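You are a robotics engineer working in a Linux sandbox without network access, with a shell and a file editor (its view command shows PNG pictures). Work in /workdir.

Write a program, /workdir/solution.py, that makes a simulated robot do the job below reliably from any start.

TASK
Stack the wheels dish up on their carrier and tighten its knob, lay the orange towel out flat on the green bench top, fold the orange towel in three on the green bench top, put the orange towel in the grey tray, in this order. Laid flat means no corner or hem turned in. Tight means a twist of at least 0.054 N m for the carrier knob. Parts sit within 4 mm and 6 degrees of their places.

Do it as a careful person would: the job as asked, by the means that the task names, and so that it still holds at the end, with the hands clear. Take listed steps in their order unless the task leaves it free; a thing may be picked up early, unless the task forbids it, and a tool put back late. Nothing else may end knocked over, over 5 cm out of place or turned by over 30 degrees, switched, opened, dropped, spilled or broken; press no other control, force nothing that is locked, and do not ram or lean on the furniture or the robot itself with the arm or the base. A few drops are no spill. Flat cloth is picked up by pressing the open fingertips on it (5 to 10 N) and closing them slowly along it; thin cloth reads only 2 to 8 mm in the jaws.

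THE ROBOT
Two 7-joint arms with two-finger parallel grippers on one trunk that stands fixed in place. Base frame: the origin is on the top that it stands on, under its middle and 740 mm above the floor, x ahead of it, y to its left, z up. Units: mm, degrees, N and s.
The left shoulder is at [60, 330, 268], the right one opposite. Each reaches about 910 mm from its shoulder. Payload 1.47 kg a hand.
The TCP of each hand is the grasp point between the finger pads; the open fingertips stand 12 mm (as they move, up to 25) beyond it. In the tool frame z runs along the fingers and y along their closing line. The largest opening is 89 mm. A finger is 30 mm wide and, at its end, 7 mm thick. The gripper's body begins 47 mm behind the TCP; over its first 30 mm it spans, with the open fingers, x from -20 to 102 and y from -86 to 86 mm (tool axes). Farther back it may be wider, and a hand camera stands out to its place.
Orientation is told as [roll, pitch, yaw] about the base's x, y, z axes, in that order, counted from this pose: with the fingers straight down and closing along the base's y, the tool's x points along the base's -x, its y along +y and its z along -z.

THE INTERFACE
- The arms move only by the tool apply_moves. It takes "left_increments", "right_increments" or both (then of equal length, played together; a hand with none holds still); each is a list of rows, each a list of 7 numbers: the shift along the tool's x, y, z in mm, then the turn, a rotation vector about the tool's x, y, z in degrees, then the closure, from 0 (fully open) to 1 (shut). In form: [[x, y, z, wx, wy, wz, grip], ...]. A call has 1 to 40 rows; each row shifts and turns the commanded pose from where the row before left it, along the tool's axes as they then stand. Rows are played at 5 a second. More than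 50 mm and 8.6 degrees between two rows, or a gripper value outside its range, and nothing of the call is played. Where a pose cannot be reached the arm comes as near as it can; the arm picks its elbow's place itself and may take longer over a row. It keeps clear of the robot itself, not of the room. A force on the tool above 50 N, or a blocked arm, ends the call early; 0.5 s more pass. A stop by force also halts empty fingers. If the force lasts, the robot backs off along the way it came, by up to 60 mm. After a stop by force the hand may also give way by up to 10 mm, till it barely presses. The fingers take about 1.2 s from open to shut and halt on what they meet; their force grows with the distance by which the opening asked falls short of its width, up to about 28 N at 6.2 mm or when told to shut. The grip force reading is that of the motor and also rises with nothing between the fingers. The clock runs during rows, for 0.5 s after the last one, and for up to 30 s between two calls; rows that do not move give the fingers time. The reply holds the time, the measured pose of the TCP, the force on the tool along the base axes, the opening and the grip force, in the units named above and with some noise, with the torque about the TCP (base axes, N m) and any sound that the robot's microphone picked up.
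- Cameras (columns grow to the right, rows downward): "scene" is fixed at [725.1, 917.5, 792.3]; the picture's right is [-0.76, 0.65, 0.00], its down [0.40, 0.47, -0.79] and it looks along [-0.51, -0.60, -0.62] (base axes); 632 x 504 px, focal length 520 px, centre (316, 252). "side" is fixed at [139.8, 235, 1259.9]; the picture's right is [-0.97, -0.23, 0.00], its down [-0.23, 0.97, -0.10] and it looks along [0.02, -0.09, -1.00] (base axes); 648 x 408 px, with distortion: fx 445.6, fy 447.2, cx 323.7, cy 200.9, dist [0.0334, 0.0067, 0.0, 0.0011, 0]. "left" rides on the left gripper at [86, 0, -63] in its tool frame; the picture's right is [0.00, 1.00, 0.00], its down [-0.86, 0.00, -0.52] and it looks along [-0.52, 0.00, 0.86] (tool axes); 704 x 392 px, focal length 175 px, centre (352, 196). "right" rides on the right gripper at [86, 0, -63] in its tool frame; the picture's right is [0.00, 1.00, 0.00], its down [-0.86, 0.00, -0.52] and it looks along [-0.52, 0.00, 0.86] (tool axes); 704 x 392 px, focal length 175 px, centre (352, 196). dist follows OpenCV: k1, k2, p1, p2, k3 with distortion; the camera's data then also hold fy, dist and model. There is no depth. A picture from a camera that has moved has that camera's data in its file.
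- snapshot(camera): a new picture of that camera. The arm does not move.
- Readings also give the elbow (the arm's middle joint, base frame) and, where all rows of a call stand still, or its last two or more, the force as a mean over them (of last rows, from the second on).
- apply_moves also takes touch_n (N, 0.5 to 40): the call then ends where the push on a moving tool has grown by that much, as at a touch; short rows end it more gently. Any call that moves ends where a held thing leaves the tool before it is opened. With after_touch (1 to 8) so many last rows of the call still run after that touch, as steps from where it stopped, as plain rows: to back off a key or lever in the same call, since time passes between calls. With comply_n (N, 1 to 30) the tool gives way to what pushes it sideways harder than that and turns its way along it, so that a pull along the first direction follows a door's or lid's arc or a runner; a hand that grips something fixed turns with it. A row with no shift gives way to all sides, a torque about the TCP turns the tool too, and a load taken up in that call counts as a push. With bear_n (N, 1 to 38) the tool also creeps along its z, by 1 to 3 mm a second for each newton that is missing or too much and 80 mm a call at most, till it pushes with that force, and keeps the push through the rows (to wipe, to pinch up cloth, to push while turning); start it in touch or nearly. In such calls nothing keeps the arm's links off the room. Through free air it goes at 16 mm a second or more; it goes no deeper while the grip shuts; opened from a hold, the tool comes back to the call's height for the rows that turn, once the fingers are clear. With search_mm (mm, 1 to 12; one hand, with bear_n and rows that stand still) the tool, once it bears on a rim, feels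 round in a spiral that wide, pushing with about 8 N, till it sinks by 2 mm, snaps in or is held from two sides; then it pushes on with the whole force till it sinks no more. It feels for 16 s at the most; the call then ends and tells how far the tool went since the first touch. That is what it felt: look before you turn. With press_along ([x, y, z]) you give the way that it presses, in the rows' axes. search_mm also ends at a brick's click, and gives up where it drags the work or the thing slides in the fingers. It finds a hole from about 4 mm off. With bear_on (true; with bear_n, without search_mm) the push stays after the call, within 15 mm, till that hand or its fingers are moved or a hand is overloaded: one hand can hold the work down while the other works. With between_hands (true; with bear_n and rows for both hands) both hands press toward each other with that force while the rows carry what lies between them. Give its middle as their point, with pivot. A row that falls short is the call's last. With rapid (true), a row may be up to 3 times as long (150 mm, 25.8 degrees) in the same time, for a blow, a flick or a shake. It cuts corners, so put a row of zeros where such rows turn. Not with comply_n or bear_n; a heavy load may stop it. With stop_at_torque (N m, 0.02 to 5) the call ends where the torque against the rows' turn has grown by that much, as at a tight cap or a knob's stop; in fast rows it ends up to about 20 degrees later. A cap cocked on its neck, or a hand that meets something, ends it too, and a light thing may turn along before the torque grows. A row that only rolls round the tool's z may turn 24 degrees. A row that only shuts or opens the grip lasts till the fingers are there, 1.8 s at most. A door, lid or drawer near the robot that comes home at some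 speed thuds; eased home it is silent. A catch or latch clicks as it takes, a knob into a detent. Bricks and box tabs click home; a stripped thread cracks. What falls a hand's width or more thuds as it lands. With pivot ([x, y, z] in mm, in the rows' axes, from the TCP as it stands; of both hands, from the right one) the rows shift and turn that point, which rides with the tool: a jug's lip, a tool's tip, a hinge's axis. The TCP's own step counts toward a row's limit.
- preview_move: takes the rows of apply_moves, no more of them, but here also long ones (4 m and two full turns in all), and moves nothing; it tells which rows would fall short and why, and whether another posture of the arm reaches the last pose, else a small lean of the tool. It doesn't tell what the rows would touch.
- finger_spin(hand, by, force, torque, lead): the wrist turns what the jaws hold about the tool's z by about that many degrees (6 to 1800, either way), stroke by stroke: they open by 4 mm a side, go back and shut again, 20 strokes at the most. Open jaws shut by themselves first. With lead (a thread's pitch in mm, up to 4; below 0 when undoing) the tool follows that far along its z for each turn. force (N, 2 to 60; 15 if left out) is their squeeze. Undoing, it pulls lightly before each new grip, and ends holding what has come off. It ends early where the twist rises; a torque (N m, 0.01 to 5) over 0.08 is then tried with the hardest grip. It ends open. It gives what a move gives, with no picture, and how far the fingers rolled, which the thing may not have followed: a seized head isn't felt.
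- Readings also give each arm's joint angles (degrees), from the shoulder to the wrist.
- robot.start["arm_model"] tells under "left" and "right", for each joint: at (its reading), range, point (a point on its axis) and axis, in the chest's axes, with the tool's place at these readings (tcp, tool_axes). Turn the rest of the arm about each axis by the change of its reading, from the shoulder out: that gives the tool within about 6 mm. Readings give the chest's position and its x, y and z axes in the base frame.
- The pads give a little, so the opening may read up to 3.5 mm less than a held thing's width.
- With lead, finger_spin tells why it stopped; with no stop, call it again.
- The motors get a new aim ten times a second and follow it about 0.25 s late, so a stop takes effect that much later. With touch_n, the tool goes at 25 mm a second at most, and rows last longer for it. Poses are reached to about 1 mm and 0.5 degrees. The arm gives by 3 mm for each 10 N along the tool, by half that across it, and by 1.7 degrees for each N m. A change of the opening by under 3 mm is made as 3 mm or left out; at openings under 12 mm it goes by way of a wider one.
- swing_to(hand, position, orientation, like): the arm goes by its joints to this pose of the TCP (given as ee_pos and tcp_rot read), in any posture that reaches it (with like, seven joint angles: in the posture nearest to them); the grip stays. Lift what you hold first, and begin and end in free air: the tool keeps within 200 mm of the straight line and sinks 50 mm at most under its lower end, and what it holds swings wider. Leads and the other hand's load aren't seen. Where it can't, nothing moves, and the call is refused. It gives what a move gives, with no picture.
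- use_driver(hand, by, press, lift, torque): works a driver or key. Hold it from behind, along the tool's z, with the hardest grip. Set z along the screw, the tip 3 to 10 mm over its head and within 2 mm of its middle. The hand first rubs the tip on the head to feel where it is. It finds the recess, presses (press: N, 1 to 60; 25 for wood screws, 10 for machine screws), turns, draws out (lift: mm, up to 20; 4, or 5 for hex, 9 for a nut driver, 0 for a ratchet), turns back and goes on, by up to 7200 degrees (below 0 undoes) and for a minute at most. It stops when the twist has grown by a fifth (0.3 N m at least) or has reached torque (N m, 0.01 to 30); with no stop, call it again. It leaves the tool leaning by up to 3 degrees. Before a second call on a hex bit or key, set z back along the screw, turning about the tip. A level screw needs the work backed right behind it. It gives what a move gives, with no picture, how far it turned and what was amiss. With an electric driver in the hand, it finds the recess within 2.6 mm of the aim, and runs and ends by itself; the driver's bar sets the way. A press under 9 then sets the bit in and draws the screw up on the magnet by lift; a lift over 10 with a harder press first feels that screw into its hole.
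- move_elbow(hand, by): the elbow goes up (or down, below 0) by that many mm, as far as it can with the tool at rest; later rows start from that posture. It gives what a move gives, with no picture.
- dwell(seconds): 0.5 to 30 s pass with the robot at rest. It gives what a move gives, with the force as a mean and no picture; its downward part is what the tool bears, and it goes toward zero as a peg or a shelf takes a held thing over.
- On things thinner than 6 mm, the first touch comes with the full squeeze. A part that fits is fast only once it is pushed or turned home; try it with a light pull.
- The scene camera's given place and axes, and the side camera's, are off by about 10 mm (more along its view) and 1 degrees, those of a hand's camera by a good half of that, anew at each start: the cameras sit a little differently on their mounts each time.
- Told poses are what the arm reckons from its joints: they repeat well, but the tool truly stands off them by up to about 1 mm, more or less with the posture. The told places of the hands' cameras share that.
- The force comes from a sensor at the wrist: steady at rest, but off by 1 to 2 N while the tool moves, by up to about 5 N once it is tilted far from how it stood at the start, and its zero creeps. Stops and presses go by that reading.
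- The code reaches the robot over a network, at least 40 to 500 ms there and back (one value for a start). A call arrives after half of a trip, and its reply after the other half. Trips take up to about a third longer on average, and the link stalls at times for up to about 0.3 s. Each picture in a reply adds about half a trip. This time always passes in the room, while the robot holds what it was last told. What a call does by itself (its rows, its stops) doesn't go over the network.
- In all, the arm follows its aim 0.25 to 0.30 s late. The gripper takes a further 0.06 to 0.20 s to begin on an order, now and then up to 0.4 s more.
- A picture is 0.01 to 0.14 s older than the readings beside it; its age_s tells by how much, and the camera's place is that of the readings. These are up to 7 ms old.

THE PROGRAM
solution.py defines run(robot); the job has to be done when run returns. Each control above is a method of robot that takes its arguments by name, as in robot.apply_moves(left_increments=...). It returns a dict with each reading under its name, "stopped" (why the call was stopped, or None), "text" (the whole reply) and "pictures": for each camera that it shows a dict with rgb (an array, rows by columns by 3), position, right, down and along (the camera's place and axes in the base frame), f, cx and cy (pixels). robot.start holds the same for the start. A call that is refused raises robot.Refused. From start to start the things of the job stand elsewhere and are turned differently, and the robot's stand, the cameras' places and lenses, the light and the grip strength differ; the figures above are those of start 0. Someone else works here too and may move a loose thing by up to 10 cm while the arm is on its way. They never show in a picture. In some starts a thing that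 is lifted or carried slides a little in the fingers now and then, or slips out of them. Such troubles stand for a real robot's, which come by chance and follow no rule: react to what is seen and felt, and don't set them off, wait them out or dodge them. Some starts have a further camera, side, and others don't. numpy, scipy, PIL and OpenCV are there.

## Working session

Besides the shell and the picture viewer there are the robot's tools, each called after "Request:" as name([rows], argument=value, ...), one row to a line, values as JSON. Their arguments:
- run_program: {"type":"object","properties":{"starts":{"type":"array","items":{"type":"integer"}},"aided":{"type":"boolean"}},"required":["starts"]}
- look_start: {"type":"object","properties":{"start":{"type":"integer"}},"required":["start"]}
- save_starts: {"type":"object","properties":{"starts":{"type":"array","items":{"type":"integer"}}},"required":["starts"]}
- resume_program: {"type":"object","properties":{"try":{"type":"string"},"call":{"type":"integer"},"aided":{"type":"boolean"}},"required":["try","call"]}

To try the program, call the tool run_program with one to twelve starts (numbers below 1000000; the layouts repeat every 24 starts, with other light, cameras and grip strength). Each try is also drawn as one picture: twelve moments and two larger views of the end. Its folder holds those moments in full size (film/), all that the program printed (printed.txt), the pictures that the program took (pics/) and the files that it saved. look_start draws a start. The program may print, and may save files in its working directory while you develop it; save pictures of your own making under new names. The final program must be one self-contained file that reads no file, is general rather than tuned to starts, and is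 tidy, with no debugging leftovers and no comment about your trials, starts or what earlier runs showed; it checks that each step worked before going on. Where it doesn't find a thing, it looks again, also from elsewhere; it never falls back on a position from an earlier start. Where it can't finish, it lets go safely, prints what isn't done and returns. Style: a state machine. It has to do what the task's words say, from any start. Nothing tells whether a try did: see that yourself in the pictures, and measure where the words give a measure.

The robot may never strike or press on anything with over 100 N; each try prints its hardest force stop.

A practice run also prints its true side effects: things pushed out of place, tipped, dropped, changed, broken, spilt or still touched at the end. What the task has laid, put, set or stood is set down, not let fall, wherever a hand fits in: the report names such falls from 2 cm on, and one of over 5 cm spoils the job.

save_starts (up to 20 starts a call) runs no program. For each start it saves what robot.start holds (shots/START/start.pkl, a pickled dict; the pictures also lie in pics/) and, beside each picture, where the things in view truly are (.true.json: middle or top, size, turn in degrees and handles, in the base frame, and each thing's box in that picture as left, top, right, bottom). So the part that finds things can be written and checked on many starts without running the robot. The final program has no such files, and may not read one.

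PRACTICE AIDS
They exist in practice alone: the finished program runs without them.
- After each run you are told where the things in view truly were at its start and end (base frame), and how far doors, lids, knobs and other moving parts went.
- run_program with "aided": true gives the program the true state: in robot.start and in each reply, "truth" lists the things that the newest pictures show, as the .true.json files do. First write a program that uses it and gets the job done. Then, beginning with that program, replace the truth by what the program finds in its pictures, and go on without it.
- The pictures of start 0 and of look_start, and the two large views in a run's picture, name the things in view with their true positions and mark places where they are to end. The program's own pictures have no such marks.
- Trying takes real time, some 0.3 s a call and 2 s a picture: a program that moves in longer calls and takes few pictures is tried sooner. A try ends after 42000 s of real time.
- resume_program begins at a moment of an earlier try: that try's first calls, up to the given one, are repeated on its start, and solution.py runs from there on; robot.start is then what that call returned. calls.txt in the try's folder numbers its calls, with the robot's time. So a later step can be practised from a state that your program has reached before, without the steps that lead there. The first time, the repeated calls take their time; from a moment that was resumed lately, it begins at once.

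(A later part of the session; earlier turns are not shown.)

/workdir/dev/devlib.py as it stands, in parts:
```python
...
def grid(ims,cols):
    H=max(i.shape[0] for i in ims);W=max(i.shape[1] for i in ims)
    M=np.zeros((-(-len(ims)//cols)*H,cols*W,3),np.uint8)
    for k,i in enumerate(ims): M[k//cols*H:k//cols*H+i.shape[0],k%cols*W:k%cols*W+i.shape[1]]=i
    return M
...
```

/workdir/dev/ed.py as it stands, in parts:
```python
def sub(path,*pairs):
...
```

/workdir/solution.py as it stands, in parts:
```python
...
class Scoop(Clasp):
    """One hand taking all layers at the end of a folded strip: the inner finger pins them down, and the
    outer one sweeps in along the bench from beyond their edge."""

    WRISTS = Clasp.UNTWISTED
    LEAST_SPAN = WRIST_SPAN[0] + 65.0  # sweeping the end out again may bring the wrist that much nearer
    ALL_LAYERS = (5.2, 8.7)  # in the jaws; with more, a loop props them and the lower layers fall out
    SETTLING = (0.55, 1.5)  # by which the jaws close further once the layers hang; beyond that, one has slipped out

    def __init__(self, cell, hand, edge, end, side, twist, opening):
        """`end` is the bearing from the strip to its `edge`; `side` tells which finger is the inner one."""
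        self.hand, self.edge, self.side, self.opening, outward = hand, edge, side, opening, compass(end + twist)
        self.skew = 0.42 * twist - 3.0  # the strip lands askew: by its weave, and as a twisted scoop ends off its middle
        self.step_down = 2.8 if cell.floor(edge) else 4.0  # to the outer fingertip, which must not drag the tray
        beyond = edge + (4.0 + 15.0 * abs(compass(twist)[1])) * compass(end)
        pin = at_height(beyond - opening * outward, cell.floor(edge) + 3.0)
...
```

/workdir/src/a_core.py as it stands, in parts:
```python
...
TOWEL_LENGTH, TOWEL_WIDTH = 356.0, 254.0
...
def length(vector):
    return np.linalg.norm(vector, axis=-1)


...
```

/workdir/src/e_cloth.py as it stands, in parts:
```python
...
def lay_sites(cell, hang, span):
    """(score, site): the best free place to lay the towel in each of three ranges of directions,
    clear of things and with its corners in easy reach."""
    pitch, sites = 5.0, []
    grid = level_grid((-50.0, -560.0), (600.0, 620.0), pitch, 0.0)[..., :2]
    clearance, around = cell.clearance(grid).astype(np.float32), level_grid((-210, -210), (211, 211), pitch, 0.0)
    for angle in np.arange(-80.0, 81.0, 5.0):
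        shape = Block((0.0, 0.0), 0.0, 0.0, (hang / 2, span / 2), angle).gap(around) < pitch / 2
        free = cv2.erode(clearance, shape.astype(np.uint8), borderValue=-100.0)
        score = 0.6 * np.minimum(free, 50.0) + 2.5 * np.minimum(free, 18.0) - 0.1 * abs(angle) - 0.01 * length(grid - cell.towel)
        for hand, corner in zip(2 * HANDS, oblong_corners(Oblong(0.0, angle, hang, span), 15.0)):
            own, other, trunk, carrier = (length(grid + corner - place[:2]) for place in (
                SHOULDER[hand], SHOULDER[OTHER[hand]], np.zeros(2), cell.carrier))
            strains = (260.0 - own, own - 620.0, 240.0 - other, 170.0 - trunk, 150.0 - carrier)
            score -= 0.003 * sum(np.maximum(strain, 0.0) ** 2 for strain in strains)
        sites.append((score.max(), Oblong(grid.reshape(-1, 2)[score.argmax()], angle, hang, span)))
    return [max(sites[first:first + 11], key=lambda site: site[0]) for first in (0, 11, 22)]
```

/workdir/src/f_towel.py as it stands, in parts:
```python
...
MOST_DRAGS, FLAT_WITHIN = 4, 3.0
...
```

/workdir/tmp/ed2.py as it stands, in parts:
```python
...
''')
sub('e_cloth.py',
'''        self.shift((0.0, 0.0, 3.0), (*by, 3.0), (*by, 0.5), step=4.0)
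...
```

```bash
cd /workdir; cat src/f_towel.py
```

```text
# --------------------------------------------------------------------------------- the towel

HEM_INSET = 12.0  # of a pinch, from the edge of the cloth
CREASE_AT = 115.0  # a third of the towel's length, less what the bends take up
STRIP_HANG = 240.0  # of the folded towel, held by one end
SCOOPS = ((20.0, 56.0), (-20.0, 66.0), (-25.0, 52.0), (30.0, 70.0), (10.0, 62.0))  # twist and opening, tried in turn
MOST_DRAGS, FLAT_WITHIN = 4, 3.0
ROUNDING = 8.5  # the bluntness that even a flat corner may show

# The two corners of a short hem, the blunter one, and by how many mm the hem misses lying flat (below 0 where it does).
Hem = namedtuple("Hem", "left right blunter flaw")


def corner_hold(corner, line):
    """A hold just inside the corner, across whichever of its sides runs more nearly along the line."""
    turn = min((wrap(bearing(arm) - line, 180.0) for arm in corner.arms), key=abs)
    return Hold(corner.point + corner.inward * (17.0 if corner.merit > 0.6 else 23.0), line + turn)


def pair_merit(outline, one, two):
    """How much two corners look like the ends of one short hem."""
    line, apart = two.point - one.point, length(two.point - one.point)
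    aimed = [max(arm @ unit(way * line) for arm in corner.arms) for corner, way in ((one, 1), (two, -1))]
    steps = (one.index - two.index) % len(outline.points)
    run = Outline.STEP * min(steps, len(outline.points) - steps)
    whole = math.exp(-((apart - TOWEL_WIDTH) / 14.0) ** 2 - ((run - apart) / 25.0) ** 2)
    return (one.merit + two.merit + 0.4 * sum(aimed) + whole
            - max(run - 290.0, 0.0) / 70.0 - max(170.0 - run, 0.0) / 50.0 - max(apart - 275.0, 0.0) / 100.0)


def ends_of(oblong):
    """The middles of the two short sides, by their bearings."""
    return {end: oblong.centre + compass(end) * oblong.length / 2 for end in (oblong.angle, oblong.angle + 180.0)}


def lift_stations(station, middle, hang):
    """Stations that draw a lying cloth up over its middle without dragging it."""
    return [np.array([*(station[:2] + part * (middle - station[:2])), z, station[3], 0.94 * station[4]])
            for part, z in ((0.0, station[2] + 35.0), (0.3, 0.55 * hang), (1.0, hang + 10.0))]


def fold_shifts(way, travel):
    """Shifts that carry a crease `travel` along the way, high enough to lift the trailing layer off the rest."""
    return [np.array([*(compass(way) * run), z]) for run, z in (
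        (5.0, 25.0), (50.0, 60.0), (110.0, 92.0), (travel - 74.0, 80.0), (travel - 39.0, 57.0), (travel - 12.0, 27.0), (travel, 8.0))]


class TowelWork:
    """The states that lay the towel out, fold it and put it in the tray."""

    def __init__(self, cell):
        self.cell, self.arms = cell, cell.arms
        self.outline = self.shape = self.clasp = self.hung_hem = None
        self.lay_side = self.lay_way = self.drag_way = 0.0
        self.drags = self.scoops = 0
        self.leeway = -15.0  # grows with each lift of the open towel: lifts crease it, till a small flaw is the lesser evil
        self.ways_tried = []  # of laying down what the hands hold
        self.spreads = []  # how much of the towel lay open at each lift by two corners
        self.flaws = []  # by how much it missed lying flat, each time since it was laid down
        self.next_hem = np.zeros(2)  # the direction of the hem by which it is best lifted
        self.hems_curl = self.was_brushed = self.was_held_lengthwise = False
        self.lies_flat = self.was_flat = self.is_pleated = self.is_stowed = False

    # Sensing.

    def see_towel(self):
        cell = self.cell
        if cell.towel is None:
            raise Setback("the towel is not in view")
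        long_way = self.shape.angle if self.shape else 0.0
        size = (TOWEL_WIDTH, TOWEL_LENGTH / 3) if self.is_pleated else (TOWEL_LENGTH, TOWEL_WIDTH)
        for z in (245.0, 300.0):
            view = cell.look_down_on(oblong_corners(Oblong(cell.towel, long_way, *size), -30.0), z)
            self.outline = Outline(view, cell.towel, cell.floor(cell.towel) + (6.0 if self.is_pleated else 2.0))
            moved = length(self.outline.box.centre - cell.towel)
            cell.towel, long_way = self.outline.box[:2]
            if self.outline.is_whole and moved < 90.0:
                break
        self.shape = self.outline.box
        cell.notice_moves(view)
        print("DEV outline", np.round([*cell.towel, *self.outline.box[1:], self.outline.area / 910.0]), self.outline.is_whole)

    def see_hem(self, way):
        """The short hem on that side, from right above it, where a raised edge does not look longer."""
        box = self.shape
        strip = Oblong(box.centre + compass(way) * box.length / 2, way, 0.0, box.width)
        outline = Outline(self.cell.look_down_on(oblong_corners(strip, -30.0), 170.0, ahead=75.0), box.centre)
        left, right = outline.tip(way + 45.0), outline.tip(way - 45.0)
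        blunter = max(outline.square_tip(way + 45.0), outline.square_tip(way - 45.0), key=lambda tip: tip.bluntness)
        flaws = (TOWEL_WIDTH - 14.0 - length(left - right), outline.shortfalls(left, right).max() - 7.0,
                 blunter.bluntness - ROUNDING, -3.0 - self.cell.clearance(resampled([left, right], 20)).min())
        print("DEV hem", round(way), np.round(flaws), round(blunter.way))
        return Hem(left, right, blunter, max(flaws))

    def spread(self):
        """The share of the towel's area that its outline covers."""
        return self.outline.area / (TOWEL_LENGTH * TOWEL_WIDTH)

    def is_spread(self):
        """Whether the towel is nearly all open, and nearly all on the free bench."""
        return (self.spread() > 0.85 and abs(self.shape.width - TOWEL_WIDTH) < 24.0
                and self.cell.clearance(self.outline.points).min() > -25.0)

    def is_flat(self):
        """Whether all four sides are full and all four corners square. If not, the worse hem is to trail or hang."""
        ahead, behind = self.see_hem(self.drag_way), self.see_hem(self.drag_way + 180.0)
        side_flaw = TOWEL_LENGTH - 14.0 - min(length(ahead.left - behind.right), length(ahead.right - behind.left))
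        self.flaws.append(max(ahead.flaw, behind.flaw, side_flaw))
        print("DEV flat", np.round([length(ahead.left - behind.right), length(ahead.right - behind.left)]), round(self.flaws[-1], 1))
        if ahead.flaw > max(behind.flaw, 0.0):
            self.drag_way += 180.0
        self.next_hem = compass(self.drag_way)
        self.hems_curl = side_flaw > max(ahead.flaw, behind.flaw) + FLAT_WITHIN
        self.hung_hem = min(ahead, behind, key=lambda hem: hem.left @ compass(self.lay_way) + hem.right @ compass(self.lay_way))
        return self.flaws[-1] < FLAT_WITHIN * (self.drags > 1) + max(self.leeway, 0.0)

    def is_folded(self, slack):
        """Whether the outline is that of the towel folded in three."""
        box = self.outline.box
        print("DEV shape", np.round(box[2:]), round(self.outline.area / (box.length * box.width), 3))
        return (max(abs(box.length - TOWEL_WIDTH), abs(box.width - TOWEL_LENGTH / 3)) < slack
                and self.outline.area > (box.length - slack / 2) * (box.width - slack / 2))

    def lies_in_tray(self):
        return self.cell.tray is not None and tray_outline(self.cell.tray).gap(self.outline.points).max() < 6.0

    def may_lay_again(self):
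        return any(map(self.arms.holds, HANDS)) and len(self.ways_tried) < 4

    def may_stow_again(self):
        return self.may_lay_again() and self.clasp.is_holding()

    # Planning.

    def has_creased_corner(self):
        """Whether a corner has stayed turned in though it hung from the open towel."""
        return (self.is_spread() and self.drags > 0 and self.spreads[-1:] > [0.85]
                and self.hung_hem.blunter.bluntness > ROUNDING + FLAT_WITHIN)

    def is_worth_smoothing(self):
        """Whether the towel lies open, and has no gross flaw or crease that the last drag left as it was."""
        is_stubborn = (len(self.flaws) > 1 and abs(self.flaws[-1] - self.flaws[-2]) < 6.0
                       and (self.flaws[-1] > 10.0 or self.has_creased_corner()))
        return self.is_spread() and self.drags < MOST_DRAGS and not is_stubborn and not self.was_held_lengthwise

    def stronger_remedy(self):
        return State.BRUSH_CORNER if self.has_creased_corner() and not self.was_brushed else State.LIFT_TOWEL

    def idle_lifts(self):
        """How many lifts in a row have not opened the towel any further."""
        gains = [spread > max(self.spreads[:index], default=0.0) + 0.03 for index, spread in enumerate(self.spreads)]
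        return gains[::-1].index(True)

    def corner_pairs(self):
        """(merit, clasp) for the pairs of corners that look most like the ends of a short hem."""
        corners, change = self.outline.corners(), 0.2 + 0.3 * min(self.idle_lifts() + len(self.flaws), 2)
        pairs = sorted(((pair_merit(self.outline, one, two) + change * self.next_hem @ unit(one.point + two.point - 2 * self.cell.towel),
                         one, two) for one, two in product(corners, corners)
                        if length(one.point - two.point) > 140.0 and abs(wrap(bearing(one.point - two.point) - 90.0)) < 100.0),
                       key=lambda pair: -pair[0])
        for merit, one, two in pairs[:5]:
            line = bearing(one.point - two.point)
            yield merit, plan_clasp(self.cell, {"left": corner_hold(one, line), "right": corner_hold(two, line)})

    def long_sides(self):
        """(merit, clasp) for the long sides. One that is turned in runs less straight, and falls open if it hangs."""
        box, outline = self.shape, self.outline
        for way in (box.angle + 90.0, box.angle - 90.0):
            bend = outline.shortfalls(outline.tip(way + 45.0), outline.tip(way - 45.0))[2:-2].std()
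            for clasp in self.hem_clasps(Oblong(box.centre, way, box.width, box.length), way + 180.0, 16.0, (25.0, 45.0)):
                yield 5.0 + 0.8 * self.next_hem @ compass(way) - 0.3 * min(bend, 4.0), clasp

    def choose_clasp(self):
        """A short hem; a long side where that has not helped; a single corner where nothing else has."""
        cell, idle, spread = self.cell, self.idle_lifts(), self.spread()
        options = [(0.5 * corner.merit, plan_clasp(cell, {hand: corner_hold(corner, bearing(corner.inward) + 90.0)}))
                   for corner in self.outline.corners() for hand in HANDS]
        options += [(-0.5, plan_clasp(cell, {hand: Hold(cell.towel, 90.0)})) for hand in HANDS]
        if idle < (2 if spread < 0.65 else 7):
            options += self.corner_pairs()
        if idle in (1, 2, 5) and 0.65 < spread < 0.94 and self.shape.length > TOWEL_LENGTH - 36.0:
            options += self.long_sides()
        print("DEV corners", idle, [(round(merit, 1), round(clasp.score)) for merit, clasp in options if len(clasp.holds) == 2])
        return max(options, key=lambda pair: pair[0] + 0.012 * pair[1].score + 0.03 * min(pair[1].score + 35.0, 0.0))[1]

    def inside_hem(self, point, inward, inset):
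        """The point on the line through the given one that lies `inset` inside the outline."""
        line = point + np.outer(np.arange(-20.0, 45.0), compass(inward))
        return next((place for place in line if self.outline.depth(place) >= 0.0), point) + inset * compass(inward)

    def hem_clasps(self, box, inward, inset, margins, onward=()):
        """Two-handed clasps of the hem from which `inward` leads over the cloth, each margin in from its ends."""
        middle = box.centre - compass(inward) * box.length / 2
        for hem in (hem for hem in (wrap(inward + 90.0), wrap(inward - 90.0)) if abs(wrap(hem - 90.0)) < 110.0):
            for margin in margins:
                ends = {hand: middle + SIDE[hand] * compass(hem) * (box.width / 2 - margin) for hand in HANDS}
                clasp = plan_clasp(self.cell, {hand: Hold(self.inside_hem(ends[hand], inward, inset), hem) for hand in HANDS}, onward)
                clasp.score -= 0.3 * (margin - margins[0])
                yield clasp

    def free_run(self, box, way, most):
        """How far, up to `most`, the towel can move this way and stay clear of things."""
        hem, runs = resampled(oblong_corners(box._replace(angle=way))[:2], 20), np.arange(5.0, most + 1.0, 5.0)
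        least = min(14.0, self.cell.clearance(hem).min() - 3.0)
        clear = self.cell.clearance(hem + runs[:, None, None] * compass(way)).min(1) > least
        return runs[np.logical_and.accumulate(clear)].max(initial=0.0)

    def doubt_of(self, way):
        """What speaks against laying the towel down along a way that has failed."""
        return 60.0 * sum(abs(wrap(way - tried)) < 15.0 for tried in self.ways_tried)

    def lay_options(self, site):
        """(merit, way, stations) for laying the hanging towel on the site, best with room to drag it back."""
        hem, span = self.clasp.station[3:]
        ends = hem + wrap(site.angle + 90.0 - hem, 180.0) + np.array([-180.0, 0.0, 180.0])
        for end in ends[(np.abs(wrap(ends - 90.0)) < 112.0) & (np.abs(ends - hem) <= 180.0)] if span else ends:
            for merit, way in ((0.0, end + self.lay_side), (-40.0, end - self.lay_side)):
                for beyond in {0.0, self.free_run(site, way, 45.0 - self.free_run(site, way + 180.0, 25.0))}:
                    lay = lay_stations(site.centre + beyond * compass(way), way, end, span, site.length)
                    stations = [*approach(self.clasp, self.clasp.station, lay[0], site.length), *lay]
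                    ease = self.clasp.plan(stations)[0]
                    yield merit + 0.2 * beyond + ease + 2.0 * min(ease + 8.0, 0.0) - self.doubt_of(way), way, stations

    def choose_lay(self):
        """(site, way, stations); a poorer site is weighed only while it could still win."""
        size = (TOWEL_WIDTH, TOWEL_LENGTH) if self.was_held_lengthwise else (TOWEL_LENGTH, TOWEL_WIDTH)
        best = (-math.inf,)
        for score, site in sorted(lay_sites(self.cell, *size), key=lambda pair: -pair[0]):
            if score - 8.0 > best[0]:
                merit, way, stations = max(self.lay_options(site), key=lambda option: option[0])
                best = max(best, (score + merit, site, way, stations), key=lambda option: option[0])
        return best[1:]

    def drag_option(self, way):
        """(run, clasp) for drawing the towel along this way by the hem on that side."""
        clasp = max(self.hem_clasps(self.shape, way + 180.0, 30.0, (30.0, 50.0)), key=lambda clasp: clasp.score)
        return clasp.slide_range(way, self.free_run(self.shape, way, 45.0)) * (clasp.score > -70.0), clasp

    def scoop_options(self, edges):
        """Every way to scoop at these edges, each given under its bearing from the strip."""
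        return [Scoop(self.cell, hand, edges[end], end, side, *SCOOPS[self.scoops % len(SCOOPS)])
                for hand, end, side in product(HANDS, edges, (-1.0, 1.0))]

    def stow_option(self, scoop, start, way):
        """(merit, stations to the tray, stations into it) for laying the hanging strip down along this way.

        Its tail is drawn over the tray's rim, which keeps it from tucking under. The fingertips stay
        just off the tray's floor, which they would drag along.
        """
        cell, way = self.cell, way - scoop.skew
        ahead = azimuth(scoop.hand, cell.tray.centre) - scoop.to_hem[scoop.hand]
        lay = lay_stations(cell.tray.centre + 7.0 * compass(way), way, ahead + wrap(way - ahead), 0.0, TOWEL_WIDTH, scoop.gathered, 56.0)
        lay[:, 2] += np.where(lay[:, 2] > 20.0, TRAY_HEIGHT, TRAY_FLOOR + 2.0)
        lay = np.insert(lay, -1, raised(lay[-1], 7.0), axis=0)
        there = [*approach(scoop, start, lay[0], STRIP_HANG), raised(lay[0], 20.0)]
        cramped = (0.1 * max(-cell.bench.margin(lay[0]), 0.0) + 0.5 * max(110.0 - length(lay[0, :2] - cell.carrier), 0.0)
                   + 0.25 * max(115.0 - min(post.gap(lay[0]) for post in TRUNK + PEDESTALS), 0.0))
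        return scoop.plan([start, *there, *lay])[0] - cramped - 0.02 * abs(lay[0, 3] - start[3]), there, lay

    def stow_way(self, scoop):
        """(merit, way) of the better direction in which to lay the strip into the tray."""
        start, angle = lift_stations(scoop.station, self.shape.centre, STRIP_HANG)[-1], self.cell.tray.angle
        return max((self.stow_option(scoop, start, way)[0] - self.doubt_of(way), way) for way in (angle, angle + 180.0))

    # States.

    def check_towel(self):
        self.see_towel()
        self.is_pleated = self.is_pleated and self.is_folded(36.0 if self.scoops else 28.0)
        self.is_stowed, self.ways_tried = self.is_pleated and self.lies_in_tray(), []
        if self.is_pleated:
            return State.DONE if self.is_stowed else State.SCOOP_TOWEL
        self.drag_way += wrap(self.shape.angle - self.drag_way, 180.0)
        self.lies_flat = self.is_spread() and self.is_flat()
        if self.lies_flat and self.drags:
            return State.FOLD_TOWEL
        return State.SMOOTH_TOWEL if self.is_worth_smoothing() else self.stronger_remedy()

    def lift_towel(self):
        """Lift the towel by its corners and let it hang out. It is to land the same side up, unless its
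        hems curl up or brushing has not reached a corner, which is then tucked under."""
        flip = self.is_spread() and self.drags and (self.hems_curl or self.was_brushed and self.has_creased_corner())
        print("DEV flip" * bool(flip) or "DEV")
        self.leeway += self.is_spread() * (12.0 if self.was_flat else 3.0)
        has_collapsed = self.spread() < max(self.spreads, default=0.0) - 0.2
        self.spreads = self.spreads * (not has_collapsed) + [self.spread()]
        clasp = self.clasp = self.choose_clasp()
        self.spreads *= len(clasp.holds) == 2
        side = wrap(bearing(clasp.station[:2] - self.cell.towel) - clasp.station[3])
        self.lay_side = math.copysign(90.0, -side if flip else side)
        if not clasp.take(self.outline):
            return State.CHECK_TOWEL
        clasp.carry(lift_stations(clasp.station, self.cell.towel, TOWEL_LENGTH))
        if len(clasp.holds) == 2:
            clasp.stretch()
        if not clasp.is_holding():
            raise Setback("the towel slipped out")
        return State.LAY_TOWEL

    def regain_towel(self):
        """Go on from where the hands stand; one that has lost the towel goes to wait at the side."""
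        self.clasp = self.clasp.remaining()
        if len(self.clasp.holds) == 1:
            self.cell.go(self.clasp.poses)
        return State.LAY_TOWEL

    def lay_towel(self):
        """Lay the hanging towel down on a free place."""
        self.was_held_lengthwise = self.clasp.station[4] > TOWEL_WIDTH
        site, way, stations = self.choose_lay()
        self.ways_tried.append(way)
        print("DEV site", np.round([*site.centre, site.angle, self.clasp.station[4]]))
        print("DEV side", "same" if abs(way - stations[-1][3] - self.lay_side) < 1 else "flip", round(way))
        self.clasp.carry(stations)
        self.clasp.let_go()
        self.cell.towel, self.shape, self.next_hem = site.centre, site, compass(way + 180.0)
        self.lay_way, self.drag_way, self.drags, self.was_brushed, self.flaws = way, way + 180.0, 0, False, []
        return State.CHECK_TOWEL

    def smooth_towel(self):
        """Draw the towel along the bench by one hem, under the fingertips, so that the rest pulls straight."""
        way = self.drag_way
        run, clasp = self.drag_option(way)
        if run < 25.0 and not self.lies_flat and self.drag_option(way + 180.0)[0] > run:
            way += 180.0
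            run, clasp = self.drag_option(way)
        print("DEV drag", round(way), run, round(clasp.score))
        self.drags += 1
        if run < 15.0:
            return State.FOLD_TOWEL if self.lies_flat else self.stronger_remedy()
        if clasp.press(self.outline, 16.0, 4.5):
            clasp.slide(run * compass(way))
        return State.CHECK_TOWEL

    def brush_corner(self):
        """Brush outward over a corner that is turned in, with one hand's shut fingers."""
        corner, outward, bluntness = self.hung_hem.blunter
        run = bluntness + 20.0
        hold = Hold(corner - (bluntness + run) * compass(outward), outward + 90.0)
        clasp = max((plan_clasp(self.cell, {hand: hold}, [run * compass(outward)]) for hand in HANDS), key=lambda clasp: clasp.score)
        self.was_brushed = True
        print("DEV brush", corner.round(), round(bluntness), round(clasp.score), clasp.slide_range(outward, run + 5.0))
        if clasp.score > -70.0 and clasp.slide_range(outward, run + 5.0) >= run and clasp.press(self.outline, 0.0, 3.0):
            clasp.brush(run * compass(outward))
        return State.CHECK_TOWEL

    def fold_towel(self):
        """Pinch up a crease a third of the way along and carry it to the far hem, which pleats the towel in three."""
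        shape, options, self.scoops = self.shape, [], 0
        self.was_flat = self.was_flat or self.flaws[-1] < FLAT_WITHIN
        for way in (shape.angle, shape.angle + 180.0):
            strip = Oblong(shape.centre + compass(way) * TOWEL_LENGTH / 3, way + 90.0, TOWEL_WIDTH, TOWEL_LENGTH / 3)
            in_reach = max(scoop.score for scoop in self.scoop_options(ends_of(strip)))
            shifts = fold_shifts(way, shape.length - CREASE_AT - 12.0)
            for clasp in self.hem_clasps(shape, way, CREASE_AT, (25.0, 45.0, 60.0), shifts[2::2]):
                clasp.wrists, stations = Clasp.UNTWISTED, [shifted(clasp.station, by) for by in shifts]
                options.append((clasp.score + clasp.plan(stations)[0] + 0.5 * in_reach, clasp, stations, strip))
        _, clasp, stations, strip = max(options, key=lambda option: option[0])
        print("DEV fold", round(strip.angle - 90), round(clasp.score), round(clasp.station[4]))
        if clasp.take(self.outline):
            clasp.carry(stations, step=16.0)
            clasp.let_go()
            self.cell.towel, self.shape, self.is_pleated = strip.centre, strip, True
            self.leeway = max(self.leeway, 0.0)
        return State.CHECK_TOWEL

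    def scoop_towel(self):
        """Take the folded towel by one end and let it hang."""
        cell, shape = self.cell, self.shape
        if not self.scoops:
            cell.look_at_tray()
        edges = {end: self.inside_hem(edge, end + 180.0, 0.0) for end, edge in ends_of(shape).items()}
        scoop = self.clasp = max(self.scoop_options(edges), key=lambda scoop: scoop.score + self.stow_way(scoop)[0])
        print("DEV stow", scoop.hand, round(scoop.station[3]), round(scoop.score), np.round(self.stow_way(scoop)))
        self.scoops += 1
        if not scoop.take(self.outline):
            return State.CHECK_TOWEL
        high = lift_stations(scoop.station, shape.centre, STRIP_HANG)[1:]
        scoop.go_on_from_here()
        scoop.carry(high, step=24.0)
        if not scoop.is_holding():
            raise Setback("a layer of the towel slipped out")
        return State.STOW_TOWEL

    def stow_towel(self):
        """Bring the hanging strip to the tray, see that the tray is still there, and lay the strip into it."""
        cell, scoop = self.cell, self.clasp
        scoop.go_on_from_here()
        way = self.stow_way(scoop)[1]
        self.ways_tried.append(way)
        scoop.carry(self.stow_option(scoop, scoop.station, way)[1])
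        cell.notice_moves(cell.look(scoop.hand))
        way += wrap(cell.tray.angle - way, 180.0)
        scoop.carry(self.stow_option(scoop, scoop.station, way)[2], step=20.0)
        scoop.let_go(lean=scoop.poses[scoop.hand][4:])
        cell.towel = cell.tray.centre
        return State.CHECK_TRAY

    def check_tray(self):
        cell = self.cell
        self.outline = Outline(cell.look_at_tray(), cell.towel, TRAY_FLOOR + 6.0)
        self.is_stowed = self.is_folded(36.0) and self.lies_in_tray()
        print("DEV outline", np.round([*self.outline.box.centre, *self.outline.box[1:], self.outline.area / 910.0]), self.is_stowed)
        return State.DONE if self.is_stowed else State.CHECK_TOWEL
```

```bash
cd /workdir; cp -r src tmp/src_034; cat dev/ed.py; cat dev/build.sh; python3 - <<'E'
import sys; sys.path.insert(0,'dev')
from ed import sub
sub('e_cloth.py', 'SETTLING = (0.55, 1.5)', 'SETTLING = (0.55, 1.0)',
 '''        score = 0.6 * np.minimum(free, 50.0) + 2.5 * np.minimum(free, 18.0) - 0.1 * abs(angle) - 0.01 * length(grid - cell.towel)
''','''        score = (0.6 * np.minimum(free, 50.0) + 2.5 * np.minimum(free, 18.0) - 0.1 * abs(angle)
                 - 0.01 * length(grid - cell.towel) - 0.003 * np.maximum(np.abs(grid[..., 1]) - 270.0, 0.0) ** 2)
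''')
sub('f_towel.py', 'self.is_folded(36.0 if self.scoops else 28.0)', 'self.is_folded()', 'self.is_folded(36.0) and', 'self.is_folded() and',
 'def is_folded(self, slack):', 'def is_folded(self, slack=30.0):')
E
python3 dev/rs.py 034_start244 | head -20; ls runs/034_start244 runs/034_start244/pics | head -60; cat dev/sn.py
```

```text
def sub(path,*pairs):
    p='/workdir/src/'+path; s=open(p).read()
    for a,b in zip(pairs[::2],pairs[1::2]):
        if isinstance(a,tuple):
            i=s.index(a[0]); j=s.index(a[1],i+1) if a[1] else len(s); s=s[:i]+b+s[j:]
        else:
            assert s.count(a)==1,(s.count(a),a); s=s.replace(a,b)
    open(p,'w').write(s)
#!/bin/bash
# build.sh dev|final
cd /workdir
if [ "$1" = final ]; then cat src/[a-z]_*.py | grep -v '"DEV\|# DEV' > solution.py; else cat src/[a-z]_*.py dev/logwrap.py dev/states.py $2 > solution.py; fi
python3 -m py_compile solution.py && wc -l solution.py
SURVEY#0 CHECK_CARRIER#24 PICK_PART#26 BRING_OVER_ROD#33 FREE_HANDS#34 SURVEY#37 CHECK_CARRIER#48 PICK_PART#50 PICK_PART#52 PICK_PART#54 BRING_OVER_ROD#61 THREAD_WHEEL#64 SET_ASIDE#72 CHECK_CARRIER#76 PICK_PART#80 BRING_OVER_ROD#88 THREAD_WHEEL#94 SET_ASIDE#102 CHECK_CARRIER#106 PICK_PART#112 BRING_OVER_ROD#120 THREAD_WHEEL#127 SET_ASIDE#138 CHECK_CARRIER#142 PICK_PART#144 BRING_OVER_ROD#151 THREAD_WHEEL#154 SET_ASIDE#162 CHECK_CARRIER#166 PICK_PART#168 BRING_OVER_ROD#175 THREAD_WHEEL#178 SET_ASIDE#186 CHECK_CARRIER#190 PICK_PART#192 BRING_OVER_ROD#199 FREE_HANDS#200 SURVEY#203 CHECK_CARRIER#212 PICK_PART#214 SET_ASIDE#225 CHECK_CARRIER#229 PICK_PART#231 BRING_OVER_ROD#240 THREAD_WHEEL#244 SET_ASIDE#254 CHECK_CARRIER#258 PICK_PART#260 TURN_OVER#262 CHECK_CARRIER#280 PICK_PART#282 BRING_OVER_ROD#289 SET_ASIDE#291 CHECK_CARRIER#295 PICK_PART#297 BRING_OVER_ROD#304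 THREAD_WHEEL#307 SET_ASIDE#315 CHECK_CARRIER#319 PICK_PART#321 BRING_OVER_ROD#328 THREAD_WHEEL#333 SET_ASIDE#341 CHECK_CARRIER#345 PICK_PART#347 BRING_OVER_ROD#354 THREAD_WHEEL#357 SET_ASIDE#365 FREE_HANDS#366 SURVEY#369 CHECK_CARRIER#376 PICK_PART#378 BRING_OVER_ROD#385 THREAD_WHEEL#388 SET_ASIDE#398 CHECK_CARRIER#402 PICK_PART#404 BRING_OVER_ROD#412 THREAD_WHEEL#416 SET_ASIDE#424 CHECK_CARRIER#428 PICK_PART#430 BRING_OVER_ROD#437 THREAD_WHEEL#440 SET_ASIDE#448 CHECK_CARRIER#452 PICK_PART#454 BRING_OVER_ROD#461 THREAD_WHEEL#464
runs/034_start244:
calls.json
calls.txt
film
film.png
log.txt
pics
printed.txt
solution.py
states.pkl

runs/034_start244/pics:
000_left.json
000_left.png
000_right.json
000_right.png
000_scene.json
000_scene.png
000_side.json
000_side.png
004_left.json
004_left.png
005_right.json
005_right.png
007_left.json
007_left.png
008_right.json
008_right.png
011_right.json
011_right.png
013_right.json
013_right.png
015_right.json
015_right.png
018_right.json
018_right.png
022_left.json
022_left.png
025_left.json
025_left.png
027_left.json
027_left.png
029_left.json
029_left.png
032_left.json
032_left.png
034_left.json
034_left.png
039_left.json
039_left.png
056_left.json
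056_left.png
057_right.json
057_right.png
059_left.json
059_left.png
060_right.json
060_right.png
063_left.json
063_left.png
"""sn.py RUN_startS:call ... : those snapshots side by side (tmp/b.png)"""
import sys; sys.path.insert(0,'/workdir/dev')
from devlib import *
ims=[]
for a in sys.argv[1:]:
    run,n=a.split(':'); f,cam,last,tr,n=[x for x in shots('/workdir/runs/'+run) if x[4]>=int(n)][0]
    im=cv2.imread(f); cv2.putText(im,f'{run} #{n} {cam}',(4,14),0,.5,(255,255,255)); ims.append(im); print(f)
cv2.imwrite('/workdir/tmp/b.png',grid(ims,2))
```

```bash
cd /workdir; grep -h "DEV shape" runs/03[1-4]*/log.txt | head -3; for d in runs/03[2-4]_start*; do echo -n "$(basename $d): "; grep -h -E "DEV (shape|scoop [0-9]|SCOOP_TOWEL|CHECK_TRAY|FOLD_TOWEL)" $d/log.txt | sed -E 's/.*DEV //' | awk '{ if ($1=="shape") printf "[%s %s %s] ", $2,$3,$4; else if ($1=="scoop") printf "w%.1f ", $2; else printf "%s ", substr($1,1,5)}' | sed 's/\[\[/[/g'; echo; done | cut -c1-330
```

```text
DEV shape [258. 123.] 0.923
DEV shape [256. 123.] 0.914
DEV shape [256. 128.] 0.887
032_start124: 
033_start204: FOLD_ [267. 125.] 0.934] SCOOP w6.8 w4.4 [263. 125.] 0.918] SCOOP w7.2 w6.5 CHECK [265. 134.] 0.877] 
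033_start205: FOLD_ [260. 119.] 0.963] SCOOP w8.2 w5.5 [151. 130.] 0.779] FOLD_ [260. 117.] 0.962] SCOOP w9.0 [257. 119.] 0.948] SCOOP w12.1 [254. 123.] 0.917] SCOOP w9.8 [256. 122.] 0.907] SCOOP w6.6 w6.6 CHECK [261. 136.] 0.868] 
033_start206: FOLD_ [259. 117.] 0.968] SCOOP w6.4 w6.4 CHECK [266. 129.] 0.898] 
033_start207: FOLD_ [259. 119.] 0.967] SCOOP w12.0 [256. 118.] 0.947] SCOOP w5.5 [251. 119.] 0.912] SCOOP w6.5 w6.1 CHECK [260. 127.] 0.906] 
033_start208: FOLD_ [257. 119.] 0.954] SCOOP w10.9 [253. 119.] 0.925] SCOOP w6.5 w6.0 CHECK [267. 128.] 0.909] 
033_start209: FOLD_ FOLD_ FOLD_ [273. 122.] 0.917] SCOOP w12.5 [267. 124.] 0.88] SCOOP w8.0 w5.6 CHECK [264. 144.] 0.861] 
033_start210: FOLD_ [262. 119.] 0.947] SCOOP w6.5 w4.0 [259. 124.] 0.901] SCOOP w4.9 [253. 120.] 0.9] SCOOP w5.2 [255. 120.] 0.872] SCOOP w4.9 [239. 127.] 0.814] SCOOP w6.8 w6.8 CHECK [258. 127.] 0.863] 
033_start211: FOLD_ [268. 124.] 0.939] SCOOP w8.9 [265. 125.] 0.916] SCOOP w6.3 w5.9 CHECK [269. 141.] 0.852] 
033_start217: FOLD_ [263. 118.] 0.968] SCOOP w11.3 [260. 118.] 0.943] SCOOP w8.1 w5.2 [256. 122.] 0.875] SCOOP w6.7 w6.4 CHECK [268. 146.] 0.852] [267. 146.] 0.853] SCOOP w7.2 w6.7 CHECK [266. 147.] 0.798] [266. 146.] 0.799] FOLD_ [263. 118.] 0.955] SCOOP w7.2 w6.7 CHECK [274. 131.] 0.882] 
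033_start220: FOLD_ [261. 118.] 0.983] SCOOP w4.7 [258. 118.] 0.936] SCOOP w11.2 [248. 122.] 0.935] SCOOP w4.7 [255. 119.] 0.934] SCOOP w6.5 w6.1 CHECK [259. 137.] 0.872] [260. 137.] 0.867] SCOOP w7.2 w7.2 CHECK [258. 134.] 0.844] 
033_start223: FOLD_ [261. 119.] 0.967] SCOOP w6.8 w6.8 CHECK [274. 161.] 0.832] [273. 162.] 0.83] FOLD_ [261. 120.] 0.96] SCOOP w3.5 [258. 121.] 0.936] SCOOP w7.7 w7.3 CHECK [259. 128.] 0.898] 
033_start227: FOLD_ [260. 119.] 0.959] SCOOP w7.6 w4.8 [256. 118.] 0.941] SCOOP w6.7 w6.3 CHECK [266. 124.] 0.938] 
034_start240: FOLD_ [259. 117.] 0.972] SCOOP w7.2 w7.2 CHECK [260. 123.] 0.933] 
034_start242: FOLD_ [263. 120.] 0.951] SCOOP w5.9 w5.1 [260. 119.] 0.951] SCOOP w10.5 [258. 120.] 0.902] SCOOP w11.3 [258. 121.] 0.883] SCOOP w7.4 w7.0 CHECK [269. 122.] 0.879] 
034_start243: FOLD_ [260. 119.] 0.958] SCOOP w5.9 w4.8 [259. 120.] 0.947] SCOOP w4.8 [253. 121.] 0.893] SCOOP w5.9 w5.5 CHECK [268. 127.] 0.9] 
034_start244: 
034_start245: FOLD_ [259. 120.] 0.96] SCOOP w6.0 w4.8 [257. 119.] 0.947] SCOOP w9.2 [256. 118.] 0.918] SCOOP w6.0 w6.0 [149. 139.] 0.814] FOLD_ [260. 119.] 0.953] SCOOP w6.4 w6.4 CHECK [264. 123.] 0.893] 
034_start246: FOLD_ [259. 118.] 0.974] SCOOP w7.7 w7.7 CHECK [260. 129.] 0.887] 
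034_start248: FOLD_ [259. 119.] 0.961] SCOOP w7.1 w6.8 CHECK [260. 125.] 0.927] 
034_start249: FOLD_ [273. 125.] 0.931] SCOOP w10.8 [272. 127.] 0.894] SCOOP w5.1 [267. 123.] 0.906] SCOOP w6.9 w6.3 CHECK [276. 129.] 0.888] 
034_start250: FOLD_ [263. 119.] 0.95] SCOOP w6.3 w6.3 CHECK [266. 129.] 0.882] 
034_start251: FOLD_ [262. 122.] 0.946] SCOOP w8.5 w7.1 CHECK [264. 151.] 0.881] 
034_start253: FOLD_ [260. 119.] 0.963] SCOOP w9.9 [260. 120.] 0.918] SCOOP w7.5 w7.1 CHECK [268. 143.] 0.847] 
034_start256: FOLD_ [260. 120.] 0.946] SCOOP w5.5 [257. 123.] 0.921] SCOOP w10.8 [256. 122.] 0.905] SCOOP w7.2 w4.3 [254. 122.] 0.908] SCOOP w4.8 [255. 123.] 0.876] SCOOP w6.7 w5.5 CHECK [260. 128.] 0.893] 
```

```bash
cd /workdir; python3 - <<'E'
import sys; sys.path.insert(0,'dev')
from ed import sub
sub('f_towel.py', 'def is_folded(self, slack=30.0):', 'def is_folded(self):',
 '''        return (max(abs(box.length - TOWEL_WIDTH), abs(box.width - TOWEL_LENGTH / 3)) < slack
                and self.outline.area > (box.length - slack / 2) * (box.width - slack / 2))''',
 '''        return (max(abs(box.length - TOWEL_WIDTH), abs(box.width - TOWEL_LENGTH / 3)) < FOLD_SLACK
                and self.outline.area > (box.length - FOLD_SLACK / 2) * (box.width - FOLD_SLACK / 2))''',
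 'MOST_DRAGS, FLAT_WITHIN = 4, 3.0', 'MOST_DRAGS, FLAT_WITHIN, FOLD_SLACK = 4, 3.0, 30.0')
E
python3 dev/sn.py 034_start244:39 034_start244:42 034_start244:44 034_start244:48 034_start244:62 034_start244:74; sed -n 1,60p dev/devlib.py
```

```text
/workdir/runs/034_start244/pics/056_left.png
/workdir/runs/034_start244/pics/056_left.png
/workdir/runs/034_start244/pics/056_left.png
/workdir/runs/034_start244/pics/060_right.png
/workdir/runs/034_start244/pics/078_left.png
/workdir/runs/034_start244/pics/098_left.png
import sys,glob,json,os,pickle,numpy as np,cv2
np.set_printoptions(precision=1,suppress=True,linewidth=200)
def load():
    import types
    m=types.ModuleType('sol'); sys.modules['sol']=m
    for f in sorted(glob.glob('/workdir/src/[a-z]_*.py')): exec(compile(open(f).read(),f,'exec'),m.__dict__)
    return m
def pic(f):
    d=json.load(open(f[:-4]+'.json')); d={k:(np.array(v) if isinstance(v,list) else v) for k,v in d.items()}; d['rgb']=cv2.imread(f)[:,:,::-1].copy(); return d
def calls(run): return [json.loads(l) for l in open(run+'/calls.json')]
def shots(run):
    """(file, camera, last reading, truth, call number) for each snapshot of a run"""
    fs=[f for f in sorted(glob.glob(run+'/pics/*.png'),key=lambda f:int(os.path.basename(f).split('_')[0])) if '/000_' not in f]; out=[];k=0
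    for c in calls(run):
        if 'left_ee_pos' in c['r']: last=c['r']
        if c['name']=='snapshot' and k<len(fs):
            out.append((fs[k],c['kw']['camera'],last,c['r'].get('truth'),c['n'])); k+=1
    return out
def layout(s):
    th={}
    for f in glob.glob(f'/workdir/shots/{s}/pics/*.true.json'):
        for t in json.load(open(f))['things']:
            t.pop('box',None); th[json.dumps(t)]=t
    return list(th.values())
def grid(ims,cols):
    H=max(i.shape[0] for i in ims);W=max(i.shape[1] for i in ims)
    M=np.zeros((-(-len(ims)//cols)*H,cols*W,3),np.uint8)
    for k,i in enumerate(ims): M[k//cols*H:k//cols*H+i.shape[0],k%cols*W:k%cols*W+i.shape[1]]=i
    return M
def states(run):
    L=[]
    with open(run+'/states.pkl','rb') as f:
        while True:
            try: L.append(pickle.load(f))
            except EOFError: return L
```

View /workdir/tmp/b.png

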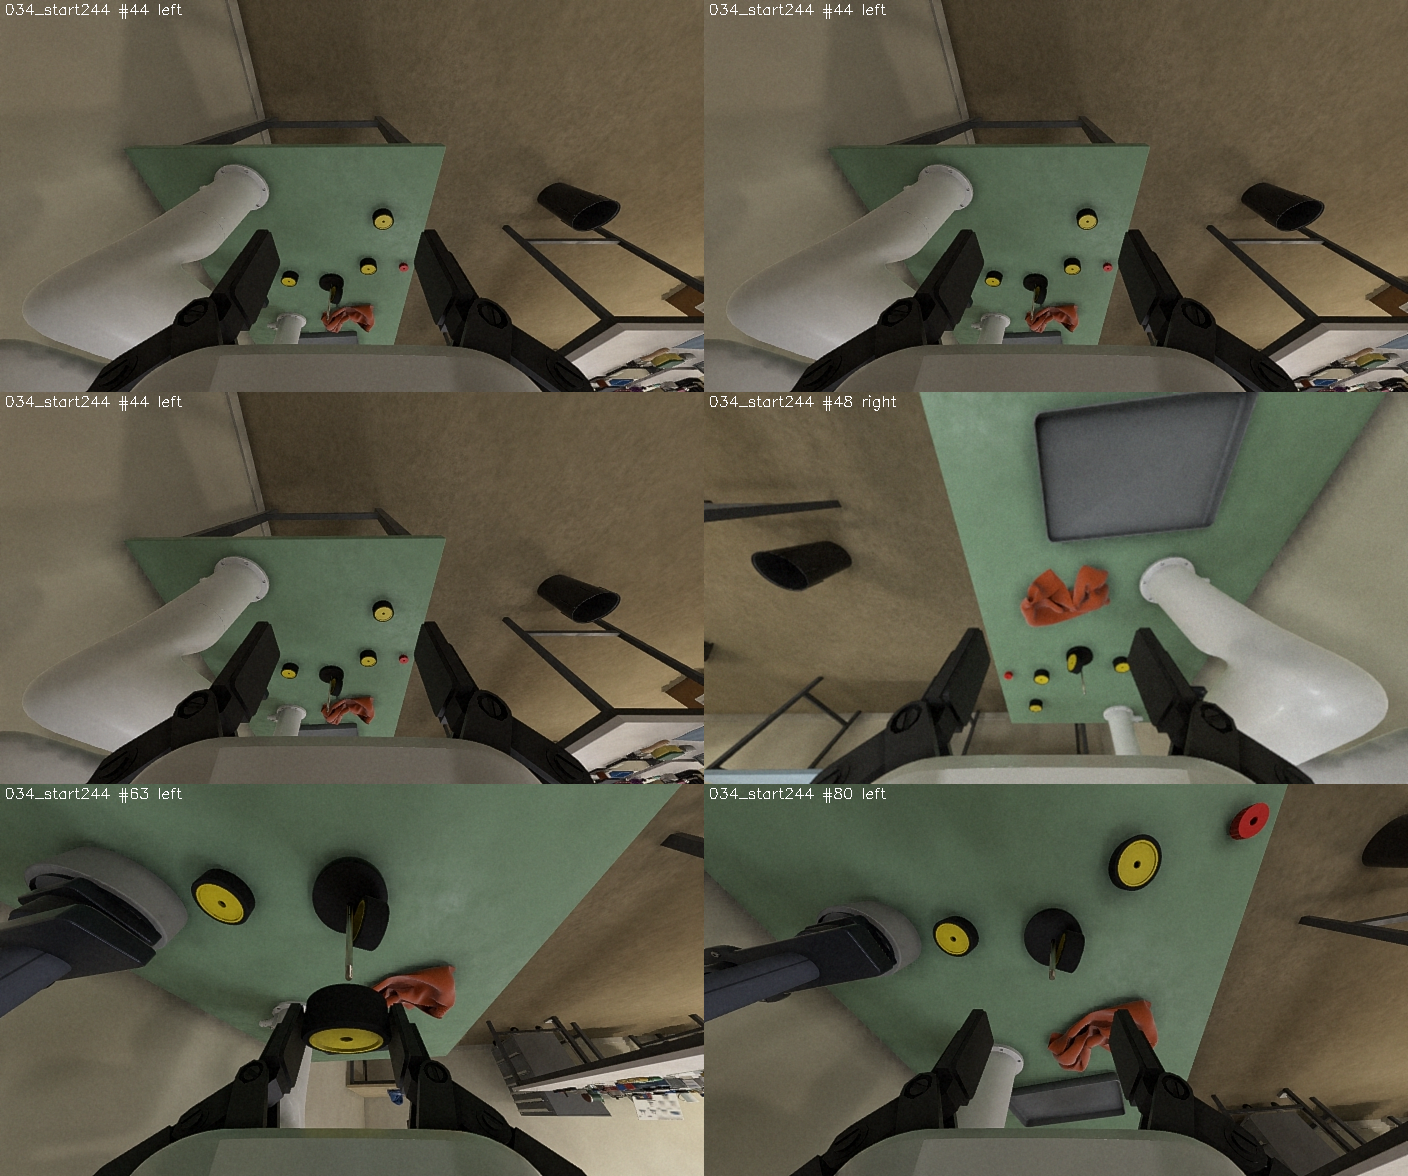

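```bash
cd /workdir; cat dev/rs.py dev/resume.py dev/states.py dev/logwrap.py
```

```text
"""rs.py RUN_startS call [xfile]: dev build that goes on from the state saved at that call"""
import sys,pickle,base64,os,json,zlib
run='/workdir/runs/'+sys.argv[1]; S=[]
with open(run+'/states.pkl','rb') as f:
    while True:
        try: S.append(pickle.load(f))
        except EOFError: break
if len(sys.argv)<3: print(' '.join('%s#%d'%(s['state'],s['n']) for s in S)); sys.exit()
s=[s for s in S if s['n']==int(sys.argv[2])][0]
first=json.loads(open(run+'/calls.json').readline())['r']; s['model']=first.get('arm_model') or json.load(open('/workdir/dev/mounts.json'))['model']
x="import base64 as _64, zlib as _z\n_S=_pk.loads(_z.decompress(_64.b64decode(%r)))\n"%base64.b64encode(zlib.compress(pickle.dumps(s))).decode()+'''
def _resumed(robot):
    robot.n=_S['n']; robot.start={**robot.dwell(seconds=0.5),'arm_model':_S['model']}
    job=Job(robot); return job,_restore(job,_S)
def _go(job,state,until=(),steps=200,seconds=900):
    t0=job.cell.arms.reading['clock']
    for k in range(steps):
        print('DEV',state.name,job.robot.n,job.cell.arms.reading['clock'],job.cell.stacked,job.cell.carrier); state=job.step(state)
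        if state is State.DONE or state.name in until or job.cell.arms.reading['clock']>t0+seconds: break
    print('DEV end',state.name,job.robot.n); return state
def _run(robot):
    _go(*_resumed(robot),**%s)
'''%(os.environ.get('GO','{}'))
if len(sys.argv)>3: x+=open(sys.argv[3]).read()
open('/workdir/tmp/x.py','w').write(x); os.system('/workdir/dev/build.sh dev /workdir/tmp/x.py'); print(s['state'])
def _job(robot,s):
    """a Job in the towel stage, set up from a resumed moment"""
    robot.start={**robot.dwell(seconds=0.5),'arm_model':_M['model']}
    job=Job(robot); cell=job.cell
    cell.hand_eye.mount={h:np.array(m) for h,m in _M[str(s)].items()}; cell.stacked=4; job.carrier.knob_is_tight=True
    b=cell.bench=Bench.__new__(Bench); lo,hi=_M['bench'][str(s)]
    b.corners=np.array([(lo[0],lo[1]),(hi[0],lo[1]),(hi[0],hi[1]),(lo[0],hi[1])],float); b.inward=turned(unit(np.roll(b.corners,-1,0)-b.corners),90.); b.low,b.high=np.array(lo),np.array(hi)
    cell.carrier=np.array(_M['carrier'][str(s)]); t=_M['tray'][str(s)]; cell.tray=Fit(np.array(t[:2]),t[2],0.,1.)
    return job
def _T(robot,label='',cam='scene'):
    t=[t for t in robot.snapshot(camera=cam).get('truth') or [] if t['name']=='orange towel']
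    if not t: print('X',label,'not in view'); return None
    t=t[0]; print('X',label,'#%d'%robot.n,t['lies_open'],'z',t['top_z'],t.get('size'),np.round(t['own_corners']).astype(int).tolist()); return t

import pickle as _pk, enum as _enum
def _dump(o,seen):
    if isinstance(o,_enum.Enum): return ('E',type(o).__name__,o.name)
    if isinstance(o,tuple) and type(o).__name__=='Part': return ('G',o.name.upper())
    if isinstance(o,tuple): return ('T',type(o).__name__,[_dump(v,seen) for v in o])
    if isinstance(o,list): return ('L',[_dump(v,seen) for v in o])
    if isinstance(o,dict): return ('D',type(o).__name__,[(_dump(k,seen),_dump(v,seen)) for k,v in o.items()])
    if type(o).__name__ in ('Cell','Arms') and seen: return ('R',type(o).__name__)
    if type(o).__name__ in ('HandEye','Bench','Outline','Clasp','Scoop'): return ('O',type(o).__name__,_fields(o))
    if isinstance(o,np.ndarray): return ('A',o.tolist())
    if isinstance(o,np.generic): return ('V',o.item())
    return ('V',o)
def _fields(o): return {k:_dump(v,True) for k,v in vars(o).items() if k not in('robot','reading','linkage')}
def _save_state(job,state,n,path='states.pkl'):
    with open(path,'ab') as f: _pk.dump(dict(n=n,state=state.name,cell=_fields(job.cell),arms=_fields(job.cell.arms),carrier=_fields(job.carrier),towel=_fields(job.towel)),f)
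def _load(d,job):
    k=d[0]; G=globals()
    if k=='E': return G[d[1]][d[2]]
    if k=='G': return G[d[1]]
    if k=='T': v=[_load(x,job) for x in d[2]]; return tuple(v) if d[1]=='tuple' else G[d[1]](*v)
    if k=='L': return [_load(x,job) for x in d[1]]
    if k=='D': v={_load(a,job):_load(b,job) for a,b in d[2]}; return Counter(v) if d[1]=='Counter' else v
    if k=='R': return job.cell if d[1]=='Cell' else job.cell.arms
    if k=='O': o=G[d[1]].__new__(G[d[1]]); _fill(o,d[2],job); return o
    if k=='A': return np.array(d[1])
    return d[1]
def _fill(o,fields,job):
    for k,v in fields.items(): setattr(o,k,_load(v,job))
def _restore(job,s):
    for o,k in((job.cell,'cell'),(job.cell.arms,'arms'),(job.carrier,'carrier'),(job.towel,'towel')): _fill(o,s[k],job)
    return State[s['state']]
_step=Job.step
def _saving_step(self,state):
    _save_state(self,state,self.robot.n); return _step(self,state)
Job.step=_saving_step

import os as _os, json as _json, time as _time, builtins as _b
_t0=_time.time()
def print(*a,**k):
    with open('log.txt','a') as f: _b.print(*a,**k,file=f)
class _Logged:
    def __init__(s,r): s._r=r; s.start=r.start; s.Refused=r.Refused; s.truth=r.start.get('truth'); s.n=0; s._w('start',{},r.start)
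    def _w(s,name,kw,r):
        if r.get('truth'): s.truth=r['truth']
        with open('calls.json','a') as f: f.write(_json.dumps(dict(n=s.n,name=name,kw=kw,wall=round(_time.time()-_t0,1),r={k:v for k,v in r.items() if k!='pictures'}),default=lambda o:o.tolist())+'\n')
    def __getattr__(s,name):
        fn=getattr(s._r,name)
        def call(**kw):
            s.n+=1; r=fn(**kw); s._w(name,kw,r); return r
        return call
_run=run
def run(robot):
    try: _run(_Logged(robot))
    except Exception:
        import traceback; print(traceback.format_exc()); raise
```

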